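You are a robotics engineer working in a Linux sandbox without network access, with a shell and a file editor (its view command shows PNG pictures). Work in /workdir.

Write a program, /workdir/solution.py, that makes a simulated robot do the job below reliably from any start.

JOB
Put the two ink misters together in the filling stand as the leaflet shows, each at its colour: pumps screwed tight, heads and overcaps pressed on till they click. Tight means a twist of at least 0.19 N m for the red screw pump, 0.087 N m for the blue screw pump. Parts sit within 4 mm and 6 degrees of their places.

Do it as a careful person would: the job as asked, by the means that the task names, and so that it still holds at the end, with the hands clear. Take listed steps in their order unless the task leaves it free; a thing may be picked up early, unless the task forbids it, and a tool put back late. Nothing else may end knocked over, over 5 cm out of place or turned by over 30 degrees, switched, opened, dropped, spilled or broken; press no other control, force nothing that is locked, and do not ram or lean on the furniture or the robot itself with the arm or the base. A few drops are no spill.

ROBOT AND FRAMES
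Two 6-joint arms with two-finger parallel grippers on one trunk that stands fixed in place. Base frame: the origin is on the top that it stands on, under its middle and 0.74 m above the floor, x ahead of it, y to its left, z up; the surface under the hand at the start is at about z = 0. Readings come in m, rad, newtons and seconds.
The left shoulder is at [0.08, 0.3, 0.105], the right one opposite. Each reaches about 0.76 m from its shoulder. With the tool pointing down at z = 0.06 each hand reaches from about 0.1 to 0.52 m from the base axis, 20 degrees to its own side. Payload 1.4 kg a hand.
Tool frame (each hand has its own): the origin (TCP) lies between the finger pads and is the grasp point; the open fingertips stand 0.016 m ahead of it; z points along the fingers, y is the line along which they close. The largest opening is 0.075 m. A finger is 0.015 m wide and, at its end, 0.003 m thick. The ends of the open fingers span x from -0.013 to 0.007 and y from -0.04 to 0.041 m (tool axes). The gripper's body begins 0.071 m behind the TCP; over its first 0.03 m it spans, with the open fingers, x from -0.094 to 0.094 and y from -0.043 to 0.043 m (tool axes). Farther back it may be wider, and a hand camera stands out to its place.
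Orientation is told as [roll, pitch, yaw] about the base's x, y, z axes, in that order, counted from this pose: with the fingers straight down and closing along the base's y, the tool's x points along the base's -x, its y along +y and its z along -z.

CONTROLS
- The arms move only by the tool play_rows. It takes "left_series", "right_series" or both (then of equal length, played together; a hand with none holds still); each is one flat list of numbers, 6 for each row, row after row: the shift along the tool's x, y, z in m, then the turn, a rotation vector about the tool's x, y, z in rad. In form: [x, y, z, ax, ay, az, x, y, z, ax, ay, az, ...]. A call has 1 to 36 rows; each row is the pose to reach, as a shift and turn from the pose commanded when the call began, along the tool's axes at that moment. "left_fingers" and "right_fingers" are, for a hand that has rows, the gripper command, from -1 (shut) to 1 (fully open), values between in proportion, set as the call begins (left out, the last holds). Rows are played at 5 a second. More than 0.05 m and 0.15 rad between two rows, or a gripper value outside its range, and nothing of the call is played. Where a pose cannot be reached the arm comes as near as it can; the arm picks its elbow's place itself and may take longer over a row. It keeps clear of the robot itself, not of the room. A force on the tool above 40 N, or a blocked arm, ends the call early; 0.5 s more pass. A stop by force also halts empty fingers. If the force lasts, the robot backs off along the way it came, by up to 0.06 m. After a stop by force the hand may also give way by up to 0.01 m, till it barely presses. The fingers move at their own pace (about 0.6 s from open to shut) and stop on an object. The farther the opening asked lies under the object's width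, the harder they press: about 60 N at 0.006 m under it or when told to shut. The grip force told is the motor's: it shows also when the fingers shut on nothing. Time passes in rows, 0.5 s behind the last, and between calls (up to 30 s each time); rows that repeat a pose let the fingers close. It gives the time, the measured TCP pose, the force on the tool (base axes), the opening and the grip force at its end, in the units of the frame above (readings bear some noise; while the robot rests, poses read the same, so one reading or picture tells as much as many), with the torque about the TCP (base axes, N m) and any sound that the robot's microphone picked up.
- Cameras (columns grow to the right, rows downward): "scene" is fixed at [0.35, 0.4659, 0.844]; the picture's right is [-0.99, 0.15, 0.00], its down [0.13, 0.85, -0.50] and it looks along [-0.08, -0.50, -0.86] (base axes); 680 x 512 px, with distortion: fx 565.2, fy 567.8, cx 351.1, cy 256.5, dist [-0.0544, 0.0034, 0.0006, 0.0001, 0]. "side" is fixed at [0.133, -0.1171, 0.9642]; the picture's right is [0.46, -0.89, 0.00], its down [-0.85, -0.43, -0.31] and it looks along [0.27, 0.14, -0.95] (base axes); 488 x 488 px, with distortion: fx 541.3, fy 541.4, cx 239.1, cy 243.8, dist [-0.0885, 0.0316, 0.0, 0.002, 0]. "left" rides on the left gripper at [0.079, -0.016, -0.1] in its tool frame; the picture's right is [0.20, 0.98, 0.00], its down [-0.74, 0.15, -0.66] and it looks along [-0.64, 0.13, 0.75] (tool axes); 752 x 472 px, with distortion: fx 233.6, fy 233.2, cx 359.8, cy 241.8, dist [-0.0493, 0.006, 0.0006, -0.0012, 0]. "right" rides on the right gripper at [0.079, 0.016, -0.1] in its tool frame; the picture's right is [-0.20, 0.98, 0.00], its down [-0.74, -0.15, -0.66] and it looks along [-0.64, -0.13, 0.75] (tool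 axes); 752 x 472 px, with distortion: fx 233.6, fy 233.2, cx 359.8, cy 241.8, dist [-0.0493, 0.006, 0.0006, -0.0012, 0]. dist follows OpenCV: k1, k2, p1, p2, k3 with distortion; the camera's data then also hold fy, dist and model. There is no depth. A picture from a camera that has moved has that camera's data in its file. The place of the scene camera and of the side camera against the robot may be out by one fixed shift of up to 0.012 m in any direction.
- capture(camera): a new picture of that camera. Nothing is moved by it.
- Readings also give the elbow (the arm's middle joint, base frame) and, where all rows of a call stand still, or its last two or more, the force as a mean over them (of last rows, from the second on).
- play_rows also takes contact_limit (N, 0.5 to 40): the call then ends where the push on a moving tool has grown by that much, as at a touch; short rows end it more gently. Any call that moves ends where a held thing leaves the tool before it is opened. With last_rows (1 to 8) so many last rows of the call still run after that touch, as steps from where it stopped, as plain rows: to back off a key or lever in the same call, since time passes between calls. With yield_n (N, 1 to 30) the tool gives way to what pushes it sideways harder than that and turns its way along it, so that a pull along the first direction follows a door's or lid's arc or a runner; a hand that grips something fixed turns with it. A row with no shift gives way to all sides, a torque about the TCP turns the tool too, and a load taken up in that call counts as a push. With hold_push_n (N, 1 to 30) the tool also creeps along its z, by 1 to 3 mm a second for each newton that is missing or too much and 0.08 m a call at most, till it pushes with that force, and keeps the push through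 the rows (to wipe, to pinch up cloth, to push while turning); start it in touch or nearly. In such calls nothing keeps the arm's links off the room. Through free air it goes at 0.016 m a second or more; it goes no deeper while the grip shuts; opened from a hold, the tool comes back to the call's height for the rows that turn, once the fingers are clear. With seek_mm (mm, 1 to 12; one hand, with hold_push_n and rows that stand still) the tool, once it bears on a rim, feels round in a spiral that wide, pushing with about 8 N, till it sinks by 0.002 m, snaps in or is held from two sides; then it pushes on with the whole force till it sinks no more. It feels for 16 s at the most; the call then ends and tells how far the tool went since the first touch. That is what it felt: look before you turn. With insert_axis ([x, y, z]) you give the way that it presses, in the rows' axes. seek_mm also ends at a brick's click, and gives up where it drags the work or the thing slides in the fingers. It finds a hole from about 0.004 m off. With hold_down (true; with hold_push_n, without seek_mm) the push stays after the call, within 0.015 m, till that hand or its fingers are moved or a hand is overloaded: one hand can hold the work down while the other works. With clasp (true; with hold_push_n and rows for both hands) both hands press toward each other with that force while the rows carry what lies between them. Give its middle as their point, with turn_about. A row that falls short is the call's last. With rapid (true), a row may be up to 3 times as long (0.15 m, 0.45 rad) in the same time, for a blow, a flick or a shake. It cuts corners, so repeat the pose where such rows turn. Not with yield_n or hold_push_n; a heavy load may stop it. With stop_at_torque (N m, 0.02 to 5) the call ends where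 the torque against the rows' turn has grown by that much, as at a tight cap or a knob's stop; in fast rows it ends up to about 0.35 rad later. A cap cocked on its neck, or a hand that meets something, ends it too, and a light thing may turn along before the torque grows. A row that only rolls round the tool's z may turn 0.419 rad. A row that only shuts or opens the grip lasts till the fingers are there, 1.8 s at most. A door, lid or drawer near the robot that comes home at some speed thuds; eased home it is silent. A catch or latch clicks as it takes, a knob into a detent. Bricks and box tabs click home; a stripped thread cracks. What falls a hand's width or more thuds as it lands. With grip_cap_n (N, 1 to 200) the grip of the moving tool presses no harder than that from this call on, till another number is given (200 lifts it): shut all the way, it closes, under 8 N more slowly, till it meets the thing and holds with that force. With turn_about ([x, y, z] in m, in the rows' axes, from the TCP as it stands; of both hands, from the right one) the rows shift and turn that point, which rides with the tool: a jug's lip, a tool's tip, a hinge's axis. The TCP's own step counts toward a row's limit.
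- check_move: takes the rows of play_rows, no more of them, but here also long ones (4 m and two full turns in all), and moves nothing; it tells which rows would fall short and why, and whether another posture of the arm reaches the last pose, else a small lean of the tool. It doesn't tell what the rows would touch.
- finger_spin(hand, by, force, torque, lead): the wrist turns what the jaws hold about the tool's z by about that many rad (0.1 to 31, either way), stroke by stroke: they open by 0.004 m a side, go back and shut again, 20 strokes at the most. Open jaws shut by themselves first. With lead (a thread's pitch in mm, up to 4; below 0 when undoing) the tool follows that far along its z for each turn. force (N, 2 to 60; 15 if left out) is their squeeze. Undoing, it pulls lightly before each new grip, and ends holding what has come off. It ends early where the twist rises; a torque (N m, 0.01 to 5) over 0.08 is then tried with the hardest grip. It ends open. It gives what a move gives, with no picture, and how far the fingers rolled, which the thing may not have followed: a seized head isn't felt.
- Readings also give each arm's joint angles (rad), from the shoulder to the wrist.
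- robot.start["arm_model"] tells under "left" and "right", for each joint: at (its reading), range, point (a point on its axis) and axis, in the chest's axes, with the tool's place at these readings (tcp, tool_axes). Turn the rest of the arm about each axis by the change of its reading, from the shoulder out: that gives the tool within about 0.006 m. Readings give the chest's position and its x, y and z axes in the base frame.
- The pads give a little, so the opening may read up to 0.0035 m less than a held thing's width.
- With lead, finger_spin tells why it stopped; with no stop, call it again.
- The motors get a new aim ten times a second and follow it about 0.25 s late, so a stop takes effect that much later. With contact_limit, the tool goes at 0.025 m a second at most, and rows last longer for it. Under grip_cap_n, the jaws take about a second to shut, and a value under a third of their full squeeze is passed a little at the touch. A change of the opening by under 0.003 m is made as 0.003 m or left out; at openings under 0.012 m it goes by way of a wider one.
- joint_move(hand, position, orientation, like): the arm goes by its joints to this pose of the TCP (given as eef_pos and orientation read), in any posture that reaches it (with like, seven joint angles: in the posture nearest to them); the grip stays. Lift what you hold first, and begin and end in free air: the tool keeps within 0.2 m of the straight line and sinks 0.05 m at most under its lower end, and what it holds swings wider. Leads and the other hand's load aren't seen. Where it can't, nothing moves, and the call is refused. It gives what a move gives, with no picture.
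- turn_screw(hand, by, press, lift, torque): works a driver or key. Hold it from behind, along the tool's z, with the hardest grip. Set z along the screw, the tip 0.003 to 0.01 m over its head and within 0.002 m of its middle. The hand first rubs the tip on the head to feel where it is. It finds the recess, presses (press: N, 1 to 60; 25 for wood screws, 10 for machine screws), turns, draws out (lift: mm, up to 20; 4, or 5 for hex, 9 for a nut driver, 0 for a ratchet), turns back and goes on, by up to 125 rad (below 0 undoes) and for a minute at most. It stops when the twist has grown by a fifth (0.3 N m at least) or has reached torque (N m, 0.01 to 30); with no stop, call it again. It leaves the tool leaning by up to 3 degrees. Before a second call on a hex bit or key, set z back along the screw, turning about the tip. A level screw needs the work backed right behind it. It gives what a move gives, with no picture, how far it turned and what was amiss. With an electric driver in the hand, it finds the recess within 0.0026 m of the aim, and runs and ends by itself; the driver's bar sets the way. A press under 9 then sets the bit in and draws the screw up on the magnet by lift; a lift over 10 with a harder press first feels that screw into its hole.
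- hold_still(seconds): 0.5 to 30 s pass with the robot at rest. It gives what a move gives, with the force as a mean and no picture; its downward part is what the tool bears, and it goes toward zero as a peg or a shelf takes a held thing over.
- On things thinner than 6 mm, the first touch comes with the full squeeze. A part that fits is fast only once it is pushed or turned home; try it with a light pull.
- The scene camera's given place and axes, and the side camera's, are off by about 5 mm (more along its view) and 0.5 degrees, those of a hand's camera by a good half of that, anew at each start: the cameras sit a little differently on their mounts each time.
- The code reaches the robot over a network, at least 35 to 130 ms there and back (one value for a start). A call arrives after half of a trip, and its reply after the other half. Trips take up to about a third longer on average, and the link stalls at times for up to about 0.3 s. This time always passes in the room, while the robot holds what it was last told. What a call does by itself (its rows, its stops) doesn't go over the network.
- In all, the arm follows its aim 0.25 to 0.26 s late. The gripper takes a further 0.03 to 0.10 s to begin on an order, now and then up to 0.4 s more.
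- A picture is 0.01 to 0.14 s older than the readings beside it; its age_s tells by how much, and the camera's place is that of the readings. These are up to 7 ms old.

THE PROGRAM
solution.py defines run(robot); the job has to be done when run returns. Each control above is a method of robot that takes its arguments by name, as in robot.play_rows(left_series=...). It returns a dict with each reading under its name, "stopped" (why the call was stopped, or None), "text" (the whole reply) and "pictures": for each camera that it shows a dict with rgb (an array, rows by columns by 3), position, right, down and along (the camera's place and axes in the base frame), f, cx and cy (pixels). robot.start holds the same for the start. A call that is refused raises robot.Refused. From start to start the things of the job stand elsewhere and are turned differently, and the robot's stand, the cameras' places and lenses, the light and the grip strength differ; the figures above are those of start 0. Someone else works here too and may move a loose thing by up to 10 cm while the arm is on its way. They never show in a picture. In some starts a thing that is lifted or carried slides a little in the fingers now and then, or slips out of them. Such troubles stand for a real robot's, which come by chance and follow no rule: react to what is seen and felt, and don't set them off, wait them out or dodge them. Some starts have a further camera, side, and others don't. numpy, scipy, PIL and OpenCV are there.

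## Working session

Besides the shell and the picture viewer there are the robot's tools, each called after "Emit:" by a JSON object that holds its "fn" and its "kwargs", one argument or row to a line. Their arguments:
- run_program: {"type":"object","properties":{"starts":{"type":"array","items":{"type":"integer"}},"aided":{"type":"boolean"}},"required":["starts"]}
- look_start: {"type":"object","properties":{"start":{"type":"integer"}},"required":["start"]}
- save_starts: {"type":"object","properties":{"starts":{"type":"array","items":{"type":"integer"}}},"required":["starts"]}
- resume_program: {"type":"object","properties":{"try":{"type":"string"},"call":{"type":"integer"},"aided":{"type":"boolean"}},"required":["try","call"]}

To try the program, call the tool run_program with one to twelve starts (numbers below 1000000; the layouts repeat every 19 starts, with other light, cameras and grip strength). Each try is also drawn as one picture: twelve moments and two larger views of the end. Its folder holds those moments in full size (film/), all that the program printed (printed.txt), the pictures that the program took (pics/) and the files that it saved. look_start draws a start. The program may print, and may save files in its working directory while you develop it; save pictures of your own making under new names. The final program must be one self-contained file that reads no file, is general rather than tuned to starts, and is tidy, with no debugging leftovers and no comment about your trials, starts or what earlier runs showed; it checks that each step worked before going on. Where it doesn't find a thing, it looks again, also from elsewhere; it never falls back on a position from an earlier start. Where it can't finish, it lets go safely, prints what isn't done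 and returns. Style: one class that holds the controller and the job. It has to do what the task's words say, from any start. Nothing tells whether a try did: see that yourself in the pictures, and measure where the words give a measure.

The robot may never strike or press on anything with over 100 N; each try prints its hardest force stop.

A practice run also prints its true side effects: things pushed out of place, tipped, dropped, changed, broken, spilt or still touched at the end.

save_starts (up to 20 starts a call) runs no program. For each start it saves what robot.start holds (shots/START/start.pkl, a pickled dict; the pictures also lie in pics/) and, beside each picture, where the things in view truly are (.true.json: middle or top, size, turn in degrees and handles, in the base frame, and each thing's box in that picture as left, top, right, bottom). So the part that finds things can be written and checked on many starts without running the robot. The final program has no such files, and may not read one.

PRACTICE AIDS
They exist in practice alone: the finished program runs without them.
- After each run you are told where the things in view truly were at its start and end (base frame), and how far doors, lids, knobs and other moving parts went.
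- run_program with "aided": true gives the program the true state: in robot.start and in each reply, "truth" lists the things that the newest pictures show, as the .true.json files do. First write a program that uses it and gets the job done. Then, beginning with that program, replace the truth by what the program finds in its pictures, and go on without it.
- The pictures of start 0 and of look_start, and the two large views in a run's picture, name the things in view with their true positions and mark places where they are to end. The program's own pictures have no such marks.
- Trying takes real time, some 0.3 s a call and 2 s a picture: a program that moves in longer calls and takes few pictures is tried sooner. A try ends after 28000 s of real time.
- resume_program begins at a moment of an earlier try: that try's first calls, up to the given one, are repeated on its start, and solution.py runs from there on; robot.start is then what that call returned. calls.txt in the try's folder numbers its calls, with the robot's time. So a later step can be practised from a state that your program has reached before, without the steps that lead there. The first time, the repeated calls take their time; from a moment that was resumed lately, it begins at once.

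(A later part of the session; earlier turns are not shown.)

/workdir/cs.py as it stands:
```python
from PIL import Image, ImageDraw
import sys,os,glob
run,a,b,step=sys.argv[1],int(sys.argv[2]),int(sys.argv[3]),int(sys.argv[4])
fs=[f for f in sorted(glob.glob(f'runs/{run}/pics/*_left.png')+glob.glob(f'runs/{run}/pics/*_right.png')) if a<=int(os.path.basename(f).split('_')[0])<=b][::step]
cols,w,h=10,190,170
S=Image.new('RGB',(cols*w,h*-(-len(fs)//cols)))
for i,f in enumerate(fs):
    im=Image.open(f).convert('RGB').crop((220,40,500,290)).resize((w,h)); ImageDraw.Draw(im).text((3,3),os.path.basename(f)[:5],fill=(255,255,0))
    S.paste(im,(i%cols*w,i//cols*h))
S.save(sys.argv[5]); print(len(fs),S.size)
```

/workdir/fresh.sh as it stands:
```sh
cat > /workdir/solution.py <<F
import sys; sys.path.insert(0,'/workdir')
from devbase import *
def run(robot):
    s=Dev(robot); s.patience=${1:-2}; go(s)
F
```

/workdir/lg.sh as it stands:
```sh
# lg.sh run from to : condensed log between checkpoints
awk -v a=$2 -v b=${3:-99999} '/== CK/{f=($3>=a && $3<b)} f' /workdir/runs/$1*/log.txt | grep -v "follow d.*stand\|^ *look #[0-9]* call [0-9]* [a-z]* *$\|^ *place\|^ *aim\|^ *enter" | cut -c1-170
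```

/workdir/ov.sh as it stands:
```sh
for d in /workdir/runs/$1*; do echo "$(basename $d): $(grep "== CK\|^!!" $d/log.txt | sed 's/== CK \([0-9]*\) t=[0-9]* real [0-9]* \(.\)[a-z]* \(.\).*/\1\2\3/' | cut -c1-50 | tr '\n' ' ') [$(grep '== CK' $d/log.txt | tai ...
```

View /workdir/view/a.png

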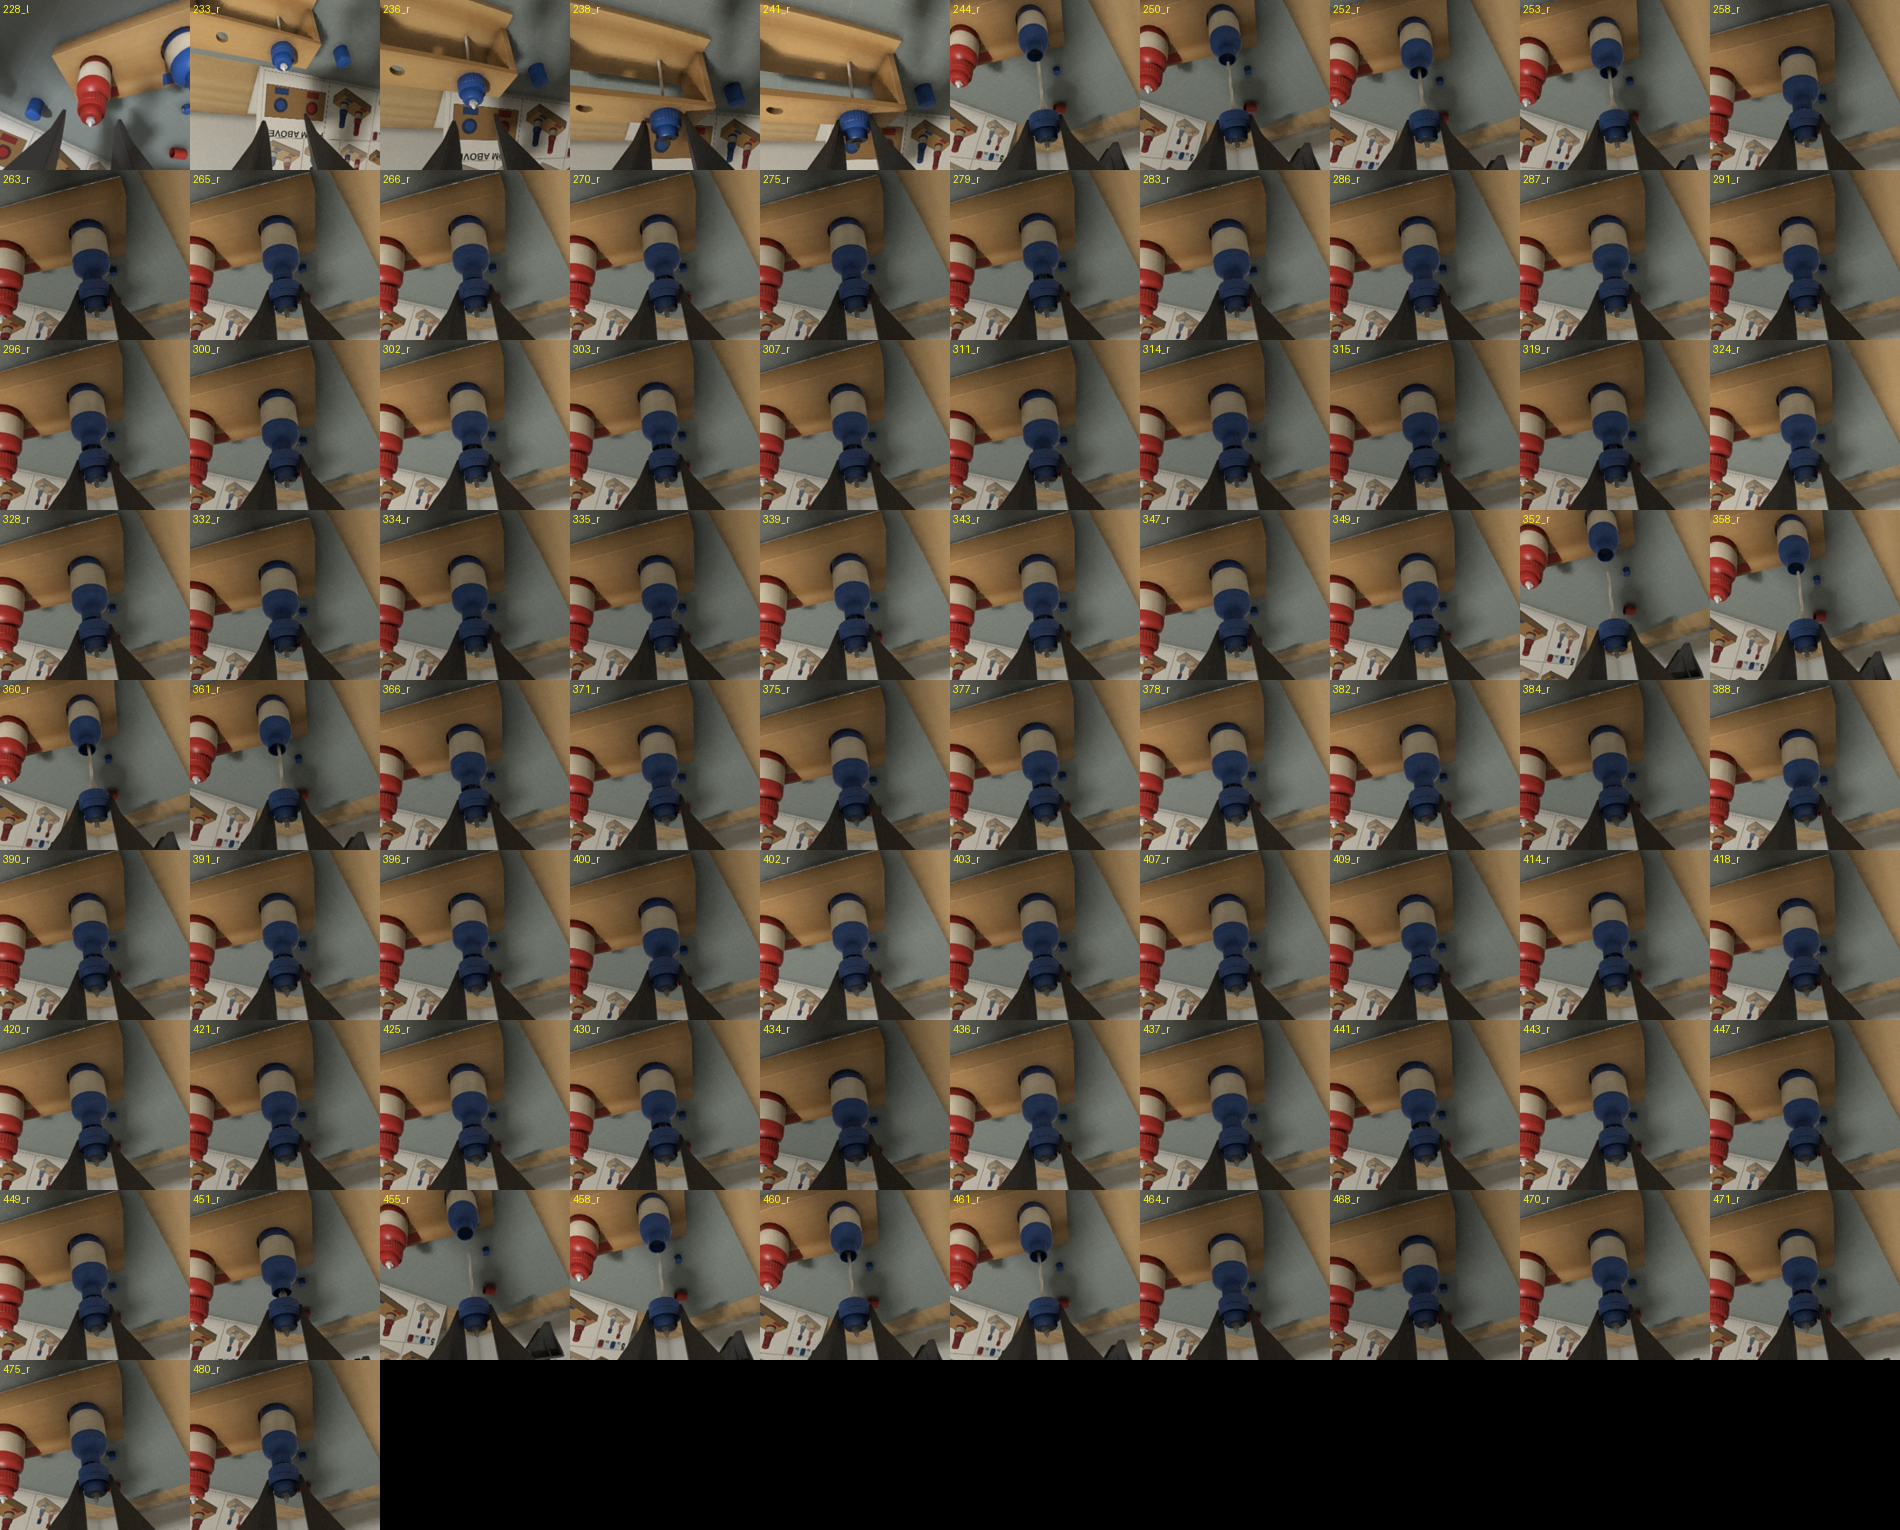

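```bash
cd /workdir; python3 cs.py 082_start59 535 600 1 view/a.png; sh fresh.sh 14
```

```text
14 (1900, 340)
```

View /workdir/view/a.png

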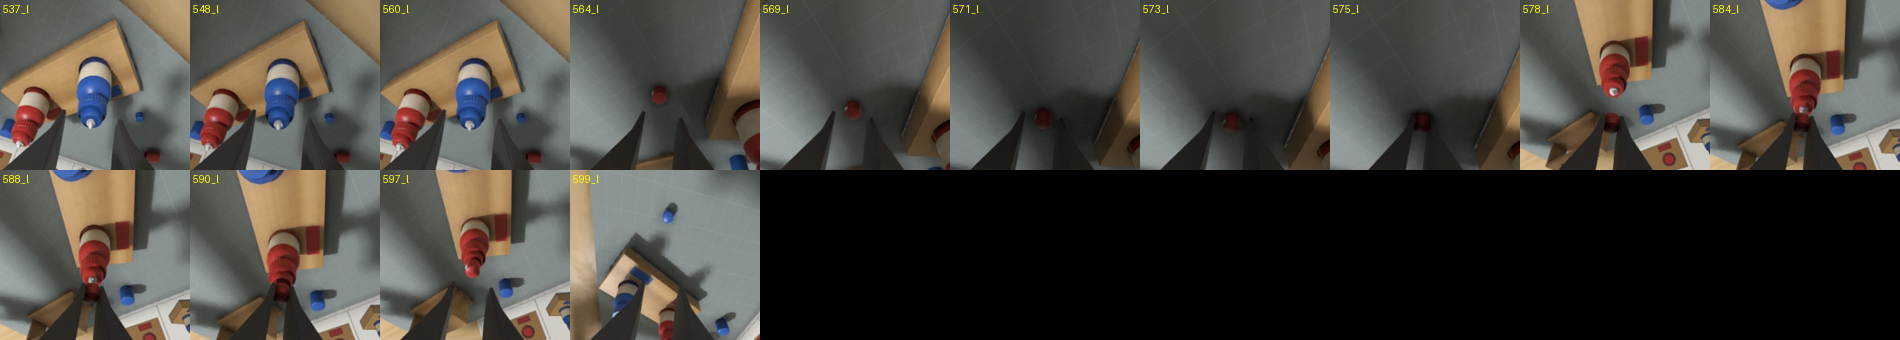

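Emit:
{"fn": "run_program", "kwargs": {
  "starts": [59,63,58],
  "aided": true
}}

```text
start 59: the program ran to its end; ended at 1483 s after 548 calls; force stops 0; side effects: none; picture: runs/083_start59/film.png
truly, at the start (base frame, m): filling stand middle [0.291, 0.074, 0.023], turned 150.0 degrees; red spray bottle middle [0.455, 0.09, 0.051], turned -100.0 degrees; blue spray bottle middle [0.35, 0.264, 0.051], turned 82.0 degrees; red screw pump middle [0.425, -0.173, 0.066], turned -90.0 degrees; red spray head middle [0.282, -0.033, 0.015], turned -62.0 degrees; red overcap middle [0.367, 0.323, 0.021], turned 123.0 degrees; blue screw pump middle [0.425, -0.107, 0.066], turned -90.0 degrees; blue spray head middle [0.289, 0.206, 0.015], turned 41.0 degrees; blue overcap middle [0.455, 0.02, 0.024], turned -90.0 degrees; pump rack middle [0.425, -0.14, 0.045], turned -90.0 degrees; mister project board middle [0.355, 0.1, 0.004], turned -90.0 degrees; mister leaflet middle [0.625, 0.1, 0.133], turned -90.0 degrees; folded teal t-shirt middle [0.326, -0.704, 0.01], turned -91.0 degrees; folded teal t-shirt middle [0.321, -0.709, 0.03], turned -89.0 degrees
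truly, at the end (base frame, m): filling stand middle [0.291, 0.074, 0.023], turned 150.0 degrees; red spray bottle middle [0.328, 0.045, 0.055], turned 56.0 degrees; blue spray bottle middle [0.248, 0.089, 0.055], turned -140.0 degrees; red screw pump middle [0.328, 0.045, 0.072], turned 119.0 degrees; red spray head middle [0.328, 0.045, 0.121], turned -60.0 degrees; red overcap middle [0.328, 0.045, 0.12], turned 84.0 degrees; blue screw pump middle [0.248, 0.089, 0.072], turned 127.0 degrees; blue spray head middle [0.248, 0.089, 0.121], turned 28.0 degrees; blue overcap middle [0.248, 0.089, 0.12], turned -83.0 degrees; pump rack middle [0.425, -0.14, 0.045], turned -90.0 degrees; mister project board middle [0.355, 0.1, 0.004], turned -90.0 degrees; folded teal t-shirt middle [0.321, -0.709, 0.03], turned -89.0 degrees; folded teal t-shirt middle [0.326, -0.704, 0.01], turned -91.0 degrees; mister leaflet middle [0.625, 0.1, 0.133], turned -90.0 degrees
Both misters are put together.
calls 548 t 1483 435:the blue cap isn't seen where it was; 440:things have moved; 454:things have moved; 460:things have moved; 478:the fingers don't come to the blue cap; 485:things have moved; 488:things have moved; 491:things have moved; 494:things have moved

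start 63: the program ran to its end; ended at 1662 s after 599 calls; force stops 0; side effects: none; picture: runs/083_start63/film.png
truly, at the start (base frame, m): filling stand middle [0.325, 0.0, 0.023], turned -90.0 degrees; red spray bottle middle [0.46, 0.023, 0.051], turned -136.0 degrees; blue spray bottle middle [0.399, 0.195, 0.051], turned -1.0 degrees; red screw pump middle [0.425, -0.273, 0.066], turned -90.0 degrees; red spray head middle [0.301, -0.163, 0.015], turned -24.0 degrees; red overcap middle [0.319, 0.176, 0.021], turned -30.0 degrees; blue screw pump middle [0.425, -0.207, 0.066], turned -90.0 degrees; blue spray head middle [0.338, 0.115, 0.015], turned 17.0 degrees; blue overcap middle [0.389, -0.054, 0.021], turned 5.0 degrees; pump rack middle [0.425, -0.24, 0.045], turned -90.0 degrees; mister project board middle [0.355, 0.0, 0.004], turned -90.0 degrees; mister leaflet middle [0.629, 0.02, 0.133], turned -89.0 degrees
truly, at the end (base frame, m): filling stand middle [0.325, 0.0, 0.023], turned -90.0 degrees; red spray bottle middle [0.334, 0.044, 0.055], turned -45.0 degrees; blue spray bottle middle [0.334, -0.044, 0.055], turned 158.0 degrees; red screw pump middle [0.334, 0.044, 0.072], turned 35.0 degrees; red spray head middle [0.334, 0.044, 0.121], turned -59.0 degrees; red overcap middle [0.334, 0.044, 0.12], turned 105.0 degrees; blue screw pump middle [0.334, -0.044, 0.072], turned 119.0 degrees; blue spray head middle [0.334, -0.044, 0.121], turned 57.0 degrees; blue overcap middle [0.334, -0.044, 0.12], turned -141.0 degrees; pump rack middle [0.426, -0.24, 0.045], turned -89.0 degrees; mister project board middle [0.355, 0.0, 0.004], turned -90.0 degrees
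Both misters are put together.
calls 599 t 1662 56:the left arm was stopped: stopped in row 6 (left hand): the held thing left the tool; the commanded pose is now the measured one; 504:things have moved; 512:the blue cap isn't seen where it was

start 58: the program ran to its end; ended at 1442 s after 524 calls; force stops 0; side effects: none; picture: runs/083_start58/film.png
truly, at the start (base frame, m): filling stand middle [0.327, 0.037, 0.023], turned 106.0 degrees; red spray bottle middle [0.474, -0.098, 0.051], turned 9.0 degrees; blue spray bottle middle [0.459, 0.044, 0.051], turned -99.0 degrees; red screw pump middle [0.425, -0.223, 0.066], turned -90.0 degrees; red spray head middle [0.305, -0.118, 0.015], turned -69.0 degrees; red overcap middle [0.366, 0.247, 0.021], turned 118.0 degrees; blue screw pump middle [0.425, -0.157, 0.066], turned -90.0 degrees; blue spray head middle [0.38, 0.203, 0.015], turned 24.0 degrees; blue overcap middle [0.456, -0.041, 0.021], turned 136.0 degrees; pump rack middle [0.425, -0.19, 0.045], turned -90.0 degrees; mister project board middle [0.355, 0.05, 0.004], turned -90.0 degrees; mister leaflet middle [0.625, 0.05, 0.133], turned -90.0 degrees
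truly, at the end (base frame, m): filling stand middle [0.327, 0.037, 0.023], turned 106.0 degrees; red spray bottle middle [0.332, -0.008, 0.055], turned -139.0 degrees; blue spray bottle middle [0.307, 0.078, 0.055], turned 134.0 degrees; red screw pump middle [0.332, -0.008, 0.072], turned 140.0 degrees; red spray head middle [0.332, -0.008, 0.121], turned -11.0 degrees; red overcap middle [0.332, -0.008, 0.12], turned -158.0 degrees; blue screw pump middle [0.307, 0.078, 0.072], turned 133.0 degrees; blue overcap middle [0.307, 0.078, 0.12], turned 79.0 degrees; pump rack middle [0.425, -0.19, 0.045], turned -90.0 degrees; mister project board middle [0.355, 0.05, 0.004], turned -90.0 degrees; folded teal t-shirt middle [0.321, -0.759, 0.03], turned -89.0 degrees; folded teal t-shirt middle [0.326, -0.754, 0.01], turned -91.0 degrees
Both misters are put together.
calls 524 t 1442
```

```bash
cd /workdir; cp good_v82.py solution.py; md5sum solution.py; wc -l runs/082_start59/calls.txt; tail -2 runs/082_start59/calls.txt; ls runs/082_start59/pics | grep png | tail -3; grep -c capture runs/082_start59/calls.txt; ls runs/082_start59/pics | grep -c png; sed -n 548,562p runs/082_start59/calls.txt; sh ov.sh 083
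```

```text
5524e2c5b386f589a77224cd40c964dd  solution.py
706 runs/082_start59/calls.txt
705 1947.0 s capture
706 1950.6 s play_rows
756_left.png
760_left.png
768_left.png
204
208
548 1496.4 s play_rows
549 1496.5 s capture
550 1498.2 s play_rows
551 1498.3 s capture
552 1501.1 s play_rows
553 1501.2 s capture
554 1503.3 s play_rows
555 1505.4 s play_rows
556 1507.0 s play_rows
557 1508.0 s joint_move
558 1510.4 s play_rows
559 1510.5 s capture
560 1515.1 s play_rows
561 1515.2 s capture
562 1521.7 s play_rows
083_start58: 38rb 54rb 73rb 73bb 89bb 104bb 104rp 117rp 145rp 222bp 237bp 257bp 317rh 320rh 335rh 358rh 358bh 361bh 375bh 399bh 399rc 401rc 416rc 447rc 463bc 463bc 478bc 507bc  [1202s]
083_start59: 38rb 52rb 71rb 71bb 82bb 98bb 98rp 111rp 137rp 203bp 223bp 249bp 310rh 310rh 323rh 339rh 339bh 341bh 353bh 370bh 370rc 374rc 386rc 417rc 432bc 432bc !!  the blue cap isn't seen where it was 435bc 437bc !!  things have moved 440bc !!  things have moved 457bc !!  things have moved 460bc !!  the fingers don't come to the blue cap 481bc !!  things have moved 485bc !!  things have moved 488bc !!  things have moved 491bc !!  things have moved 494bc 509bc 532bc  [1234s]
083_start63: 38rb !!  the left arm was stopped: stopped in row 6 (le 57rb 82rb 103rb 103bb 117bb 136bb 136rp 149rp 170rp 253bp 267bp 291bp 356rh 358rh 370rh 394rh 394bh 394bh 408bh 430bh 430rc 436rc 447rc 477rc 492bc 500bc !!  things have moved 504bc !!  the blue cap isn't seen where it was 515bc 517bc 530bc 540bc 545bc 557bc 583bc  [1391s]
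```

```bash
cd /workdir; sh lg.sh 083_start59 428 520 | cut -c1-190 | head -130
```

```text
== CK 432 t=1176 real 1033 blue cap
tell_ends blue_cap
== CK 432 t=1176 real 1033 blue cap
pick blue_cap
 grip 433 left 0.0415 p [324.   45.7 185.8] l21 F [-1.3  1.8 -1.3] Mz 0.0 op 41.6 g0
 fly 434 left . p [445.5  22.8  68.3] l18 F [ 2.8 -2.8  0.3] Mz 0.03 op 41.6 g0
 follow d [0. 0. 0.] sup 0.00 0.00 blue cap [450.2  20.    8. ] t0.0 TRUE [492.2  82.1   8.5] t0 y-91
!!  the blue cap isn't seen where it was
recover
== CK 435 t=1183 real 1039 blue cap
look_at [490.1  79.7  23.4]
 fly 436 left . p [477.2 136.  139.7] l33 F [ 3.1 -1.   1.7] Mz 0.02 op 41.6 g0
found blue cap [496.2  79.8   3.4] t0.7 TRUE [494.2  86.1   8.5] t0 y-91
tell_ends blue_cap
== CK 437 t=1187 real 1043 blue cap
pick blue_cap
 grip 438 left 0.0415 p [477.6 136.1 139.6] l33 F [ 3.3 -0.9  1.6] Mz 0.03 op 41.6 g0
 fly 439 left . p [493.2  78.1  84.8] l9 F [0.9 0.  0.2] Mz 0.02 op 41.6 g0
 follow d [-2.8  4.2 -0. ] sup 0.72 blue cap [493.3  84.1   3.4] t0.7 TRUE [494.2  86.1   8.5] t0 y-91
!!  things have moved
recover
== CK 440 t=1195 real 1049 blue cap
pick blue_cap
 grip 441 left 0.0335 p [493.4  77.8  84.9] l9 F [ 1.7 -1.   0.4] Mz 0.03 op 33.6 g0
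 fly 442 left . p [492.6  84.8  78.5] l10 F [-3.8  1.5 -1.5] Mz 0.01 op 33.6 g0
 follow d [ 1.8 -1.5  0. ] sup 0.79 blue cap [495.2  82.6   3.4] t0.7 TRUE [494.2  86.1   8.5] t0 y-91
 glide 444 err [13.  -7.6  8.3] p [510.7  74.2  67.1] l13 F [-1.3  0.1  0.4] Mz 0.0 op 33.6 g0
 follow d [ 0.1 -0.4  0. ] sup 0.82 blue cap [495.3  82.2   3.4] t0.7 TRUE [494.2  86.1   8.5] t0 y-91
 glide 449 err [-4.8  3.5 -2.4] p [493.9  84.3  26.2] l10 F [ 1.6 -0.1  7.1] Mz 0.0 op 33.4 g0
 follow d [ 0.2 -0.2  0. ] sup 0.63 0.65 blue cap [495.5  82.    3.4] t0.7 TRUE [494.2  86.1   8.5] t0 y-91
 glide 451 err [-2.7  2.5 -1.1] p [494.1  84.9  27.1] l10 F [ 2.5 -0.8  1.4] Mz 0.03 op 33.6 g0
 follow d [ 0. -0.  0.] sup 0.65 blue cap [495.5  82.    3.4] t0.7 TRUE [494.2  86.1   8.5] t0 y-91
 glide 453 err [ 4.6 -2.9 -2.4] p [501.2  79.9  26.4] l11 F [ 3.1 -1.3  0.6] Mz 0.0 op 33.6 g0
 follow d [ 1.6 -0.2  0. ] sup 0.63 0.59 blue cap [497.1  81.8   3.4] t0.7 TRUE [496.2  87.1   8.5] t0 y-91
!!  things have moved
recover
 push 455 left . 0 p [502.4  80.   26.3] l11 F [ 2.2 -1.7  3.4] Mz -0.02 op 33.6 g0
 grip 456 left 0.0336 p [502.4  80.   26. ] l11 F [ 3.  -1.5  2.4] Mz 0.0 op 33.6 g0
 glide 457 err [-4.   1.2 -3.2] p [498.4  81.2  70.1] l11 F [-3.8  1.9 -1. ] Mz -0.02 op 33.6 g0
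== CK 457 t=1234 real 1080 blue cap
pick blue_cap
 grip 458 left 0.0335 p [498.6  81.9  70.3] l11 F [-3.8  2.  -1.4] Mz 0.02 op 33.6 g0
 fly 459 left . p [492.7  81.   60.4] l27 F [ 3.4 -1.9  0.9] Mz -0.02 op 33.6 g0
 follow d [5.1 9.8 0. ] sup 0.47 0.80 blue cap [502.1  91.5   3.4] t0.7 TRUE [496.2  87.1   8.5] t0 y-91
!!  things have moved
recover
== CK 460 t=1242 real 1086 blue cap
pick blue_cap
 grip 461 right 0.0335 p [ 251.7 -356.1  163.7] l4 F [ 0.3 -0.6 -0.8] Mz 0.01 op 33.4 g0
 fly 462 left . p [253.2 361.1 166.3] l2 F [ 1.5 -0.4  0.8] Mz 0.01 op 33.6 g0
 fly 463 right . p [495.4  87.8  87.4] l40 F [ 1.1 -0.3  0.8] Mz 0.01 op 33.4 g0
 follow d [ 0.5 -0.6  0. ] sup 0.81 blue cap [502.6  90.9   3.4] t0.7 TRUE [496.2  87.1   8.5] t0 y-91
 glide 465 err [-0.2 -0.9 -2.9] p [498.3  86.7  55.2] l39 F [0.  0.4 1.2] Mz 0.02 op 33.4 g0
 follow d [0. 0. 0.] sup 0.58 0.66 blue cap [502.6  90.9   3.4] t0.7 TRUE [496.2  87.1   8.5] t0 y-91
 glide 470 err [1.3 0.8 3.8] p [500.7  88.2  30.5] l40 F [0.4 0.6 0.5] Mz -0.01 op 33.4 g0
 follow d [-0.4 -0.4  0. ] sup 0.82 blue cap [502.2  90.5   3.4] t0.7 TRUE [496.2  87.1   8.5] t0 y-91
 glide 472 err [-1.8  0.5 -2.2] p [497.2  87.   24.3] l39 F [ 2.9  3.6 -0.2] Mz -0.01 op 33.2 g0
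 follow d [-0.3 -0.3  0. ] sup 0.78 blue cap [501.9  90.2   3.4] t0.7 TRUE [496.2  87.1   8.5] t0 y-91
 glide 474 err [ 0.1 -0.3  2.5] p [498.2  86.8  29.3] l39 F [1.5 0.8 0.4] Mz 0.02 op 33.4 g0
 follow d [-0.4 -0.2 -0. ] sup 0.81 blue cap [501.5  90.    3.4] t0.7 TRUE [496.2  87.1   8.5] t0 y-91
 glide 476 err [-1.9 -1.1 -2.6] p [495.6  85.7  23.7] l39 F [-1.5 -0.1  4.7] Mz -0.01 op 33.4 g0
 follow d [-0.2 -0.1  0. ] sup 0.78 blue cap [501.3  89.9   3.4] t0.7 TRUE [496.2  87.1   8.5] t0 y-91
 glide 478 err [ 0.3 -0.2  3. ] p [497.3  87.3  29.7] l39 F [-2.4 -3.1 -1.3] Mz -0.01 op 33.4 g0
!!  the fingers don't come to the blue cap
recover
 push 479 right . 0 p [497.8  87.1  29.6] l39 F [ 0.4 -0.1 -0.6] Mz 0.01 op 33.4 g0
 grip 480 right 0.0334 p [497.8  87.1  29.6] l39 F [ 0.6  0.4 -0.1] Mz 0.01 op 33.4 g0
 glide 481 err [-0.   0.1 -0.3] p [497.8  87.3  71.3] l39 F [-3.1 -2.8 -1.5] Mz 0.04 op 33.4 g0
== CK 481 t=1289 real 1113 blue cap
pick blue_cap
 grip 482 left 0.0335 p [252.7 361.4 164.8] l1 F [ 0.5 -1.4 -0.1] Mz 0.01 op 33.6 g0
 fly 483 right . p [ 259.1 -358.9  167.5] l4 F [2.4 0.8 1.6] Mz -0.01 op 33.4 g0
 fly 484 left . p [495.7  94.5  78.4] l40 F [ 0.5 -0.1  0.9] Mz -0.05 op 33.6 g0
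 follow d [ 2.4 -5.5  0. ] sup 0.51 0.70 blue cap [503.7  84.4   3.4] t0.7 TRUE [496.2  87.1   8.5] t0 y-91
!!  things have moved
recover
== CK 485 t=1302 real 1121 blue cap
pick blue_cap
 grip 486 left 0.0335 p [496.5  93.7  78.8] l40 F [ 0.  -0.4  1.1] Mz -0.03 op 33.6 g0
 fly 487 left . p [501.1  85.   58.7] l18 F [ 2.8 -2.   0.2] Mz 0.02 op 33.6 g0
 follow d [-8.8  1.1  0. ] sup 0.04 0.63 blue cap [494.9  85.5   3.4] t0.7 TRUE [496.2  87.1   8.5] t0 y-91
!!  things have moved
recover
== CK 488 t=1312 real 1127 blue cap
pick blue_cap
 grip 489 left 0.0415 p [501.8  84.1  58.8] l18 F [ 3.1 -2.1  1.2] Mz 0.04 op 41.6 g0
 fly 490 left . p [489.1  86.2  58.8] l17 F [ 2.5 -1.9  1.1] Mz -0.01 op 41.6 g0
 follow d [6.6 2.  0. ] sup 0.58 0.83 blue cap [501.5  87.5   3.4] t0.7 TRUE [496.2  87.1   8.5] t0 y-91
!!  things have moved
recover
== CK 491 t=1322 real 1133 blue cap
pick blue_cap
 grip 492 left 0.0335 p [490.7  85.   59.9] l18 F [ 2.9 -1.9  0.9] Mz -0.02 op 33.6 g0
 fly 493 left . p [500.1  85.   77.1] l1 F [-2.5  1.7 -0.6] Mz -0.03 op 33.6 g0
 follow d [-6.4  2.4  0. ] sup 0.61 0.81 blue cap [495.1  89.9   3.4] t0.7 TRUE [496.2  87.1   8.5] t0 y-91
!!  things have moved
recover
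== CK 494 t=1330 real 1139 blue cap
pick blue_cap
 grip 495 left 0.0415 p [499.4  85.5  78.6] l1 F [-3.6  1.2 -1.1] Mz -0.05 op 41.6 g0
 fly 496 left . p [489.   93.7  76.5] l50 F [-0.1  0.8  0.6] Mz -0.03 op 41.6 g0
 follow d [ 0.4 -2.7  0. ] sup 0.64 0.69 blue cap [495.5  87.1   3.4] t0.7 TRUE [496.2  87.1   8.5] t0 y-91
 glide 498 err [ 1.1 -0.4 -3.9] p [491.3  88.7  54.6] l49 F [-0.1  0.5  0.8] Mz -0.04 op 41.6 g0
 follow d [ 0.3 -0.2  0. ] sup 0.79 blue cap [495.8  86.9   3.4] t0.7 TRUE [496.2  87.1   8.5] t0 y-91
 glide 503 err [ 2.9 -1.6  1.9] p [493.2  87.9  27.2] l50 F [-0.6 -0.4  0.9] Mz 0.0 op 41.6 g0
 follow d [0. 0. 0.] sup 0.57 0.61 blue cap [495.8  86.9   3.4] t0.7 TRUE [496.2  87.1   8.5] t0 y-91
 glide 505 err [ 1.  -1.9 -0.3] p [491.6  88.4  25. ] l50 F [ 2.6 -1.1  0.1] Mz 0.03 op 41.6 g0
 follow d [0. 0. 0.] sup 0.57 0.60 blue cap [495.8  86.9   3.4] t0.7 TRUE [496.2  87.1   8.5] t0 y-91
 grip 507 left 0 12 p [491.4  89.1  24.5] l50 F [ 1.6 -2.4  0.3] Mz 0.01 op 24.1 g12
 glide 509 err [ 0.1 -0.9 -2.9] p [491.5  88.2  67.7] l49 F [ 0.1 -0.7 -1.3] Mz -0.01 op 24.1 g12
== CK 509 t=1370 real 1163 blue cap
put
 fly 510 left . p [239.2  84.4 176.9] l50 F [-0.2 -0.2  0.8] Mz -0.05 op 24.1 g13
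   hold sup 0.78 /46 blue cap [245.2  82.8 155.6] t1.3 TRUE [245.2  83.4 160.5] t1 y-83
   follow d [-0.1 -0.6 -0. ] sup 0.78 blue bottle [242.5  89.8  12. ] t0.0 TRUE [243.2  90.1  12. ] t0 y-141
   glide 512 err [-1.5  1.4 -1.6] p [234.5  93.4 152.7] l51 F [ 0.1 -1.1  1.5] Mz 0.01 op 24.1 g12
   hold sup 0.71 /46 blue cap [240.   90.6 132.6] t1.2 TRUE [240.2  91.4 137.5] t1 y-83
   follow d [-0.1 -0.   0. ] sup 0.82 blue bottle [242.4  89.8  12. ] t0.1 TRUE [243.2  90.1  12. ] t0 y-141
   hold sup 0.74 /46 blue cap [242.2  90.1 134.2] t1.4 TRUE [242.2  91.7 139.5] t2 y-83
   follow d [ 0.1  0.1 -0. ] sup 0.80 blue bottle [242.5  89.8  12. ] t0.1 TRUE [243.2  90.1  12. ] t0 y-141
  swing 521 left [13. -0. 18.] 0.01423 p [238.3  90.  140.5] l49 F [-0.4 -0.6  0.8] Mz -0.01 op 24.1 g12
   hold sup 0.69 /39 blue cap [242.7  89.  118.8] t2.2 TRUE [243.2  88.7 123.5] t2 y-83
   follow d [-0.1  0.1  0. ] sup 0.80 blue bottle [242.4  90.   12. ] t0.1 TRUE [243.2  90.1  12. ] t0 y-141
   hold sup 0.69 /38 blue cap [242.8  89.7 116.4] t1.5 TRUE [243.2  90.7 121.5] t2 y-83
   follow d [-0. -0.  0.] sup 0.82 blue bottle [242.4  90.   12. ] t0.1 TRUE [243.2  90.1  12. ] t0 y-141
  swing 528 left [12.8 -0.1 17.8] 0.01339 p [237.9  89.9 123.5] l49 F [0.2 1.6 0.3] Mz -0.01 op 24.1 g12
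 release
  grip 530 left 0.0415 p [238.2  89.9 123.7] l49 F [-1.3 -0.2 -0.2] Mz 0.01 op 41.2 g0
  glide 531 err [-0.3  0.5 -0.5] p [237.9  90.4 169.7] l49 F [ 0.1  0.9 -1. ] Mz 0.02 op 41.2 g0
 follow d [ 0.1 -0.4  0. ] sup 0.75 blue bottle [242.5  89.6  12. ] t0.2 TRUE [243.2  89.1  12. ] t0 y-140
```

```bash
cd /workdir && md5sum solution.py good_v82.py mister.py && wc -l solution.py && ls
```

```text
5524e2c5b386f589a77224cd40c964dd  solution.py
5524e2c5b386f589a77224cd40c964dd  good_v82.py
5524e2c5b386f589a77224cd40c964dd  mister.py
1875 solution.py
__pycache__
a1.py
a2.py
a3.py
a4.py
a5.py
a6.py
a7.py
a8.py
an1.py
an2.py
an3.py
an4.py
an5.py
build.sh
cam.py
cs.py
dev.py
devbase.py
devbase_old.py
drop.sh
dv.py
ed.py
fresh.sh
good_v79.py
good_v82.py
grid.py
holdeval.py
kin.py
lg.sh
mister.py
mon.sh
mon.txt
ov.sh
p1.txt
p2.txt
pics
ps.py
pv.py
py
res.sh
runs
shots
show.py
solution.py
src
src_v61
src_v79
src_v82
start0
t1.py
t2.py
t3.py
t4.py
t5.py
view
```

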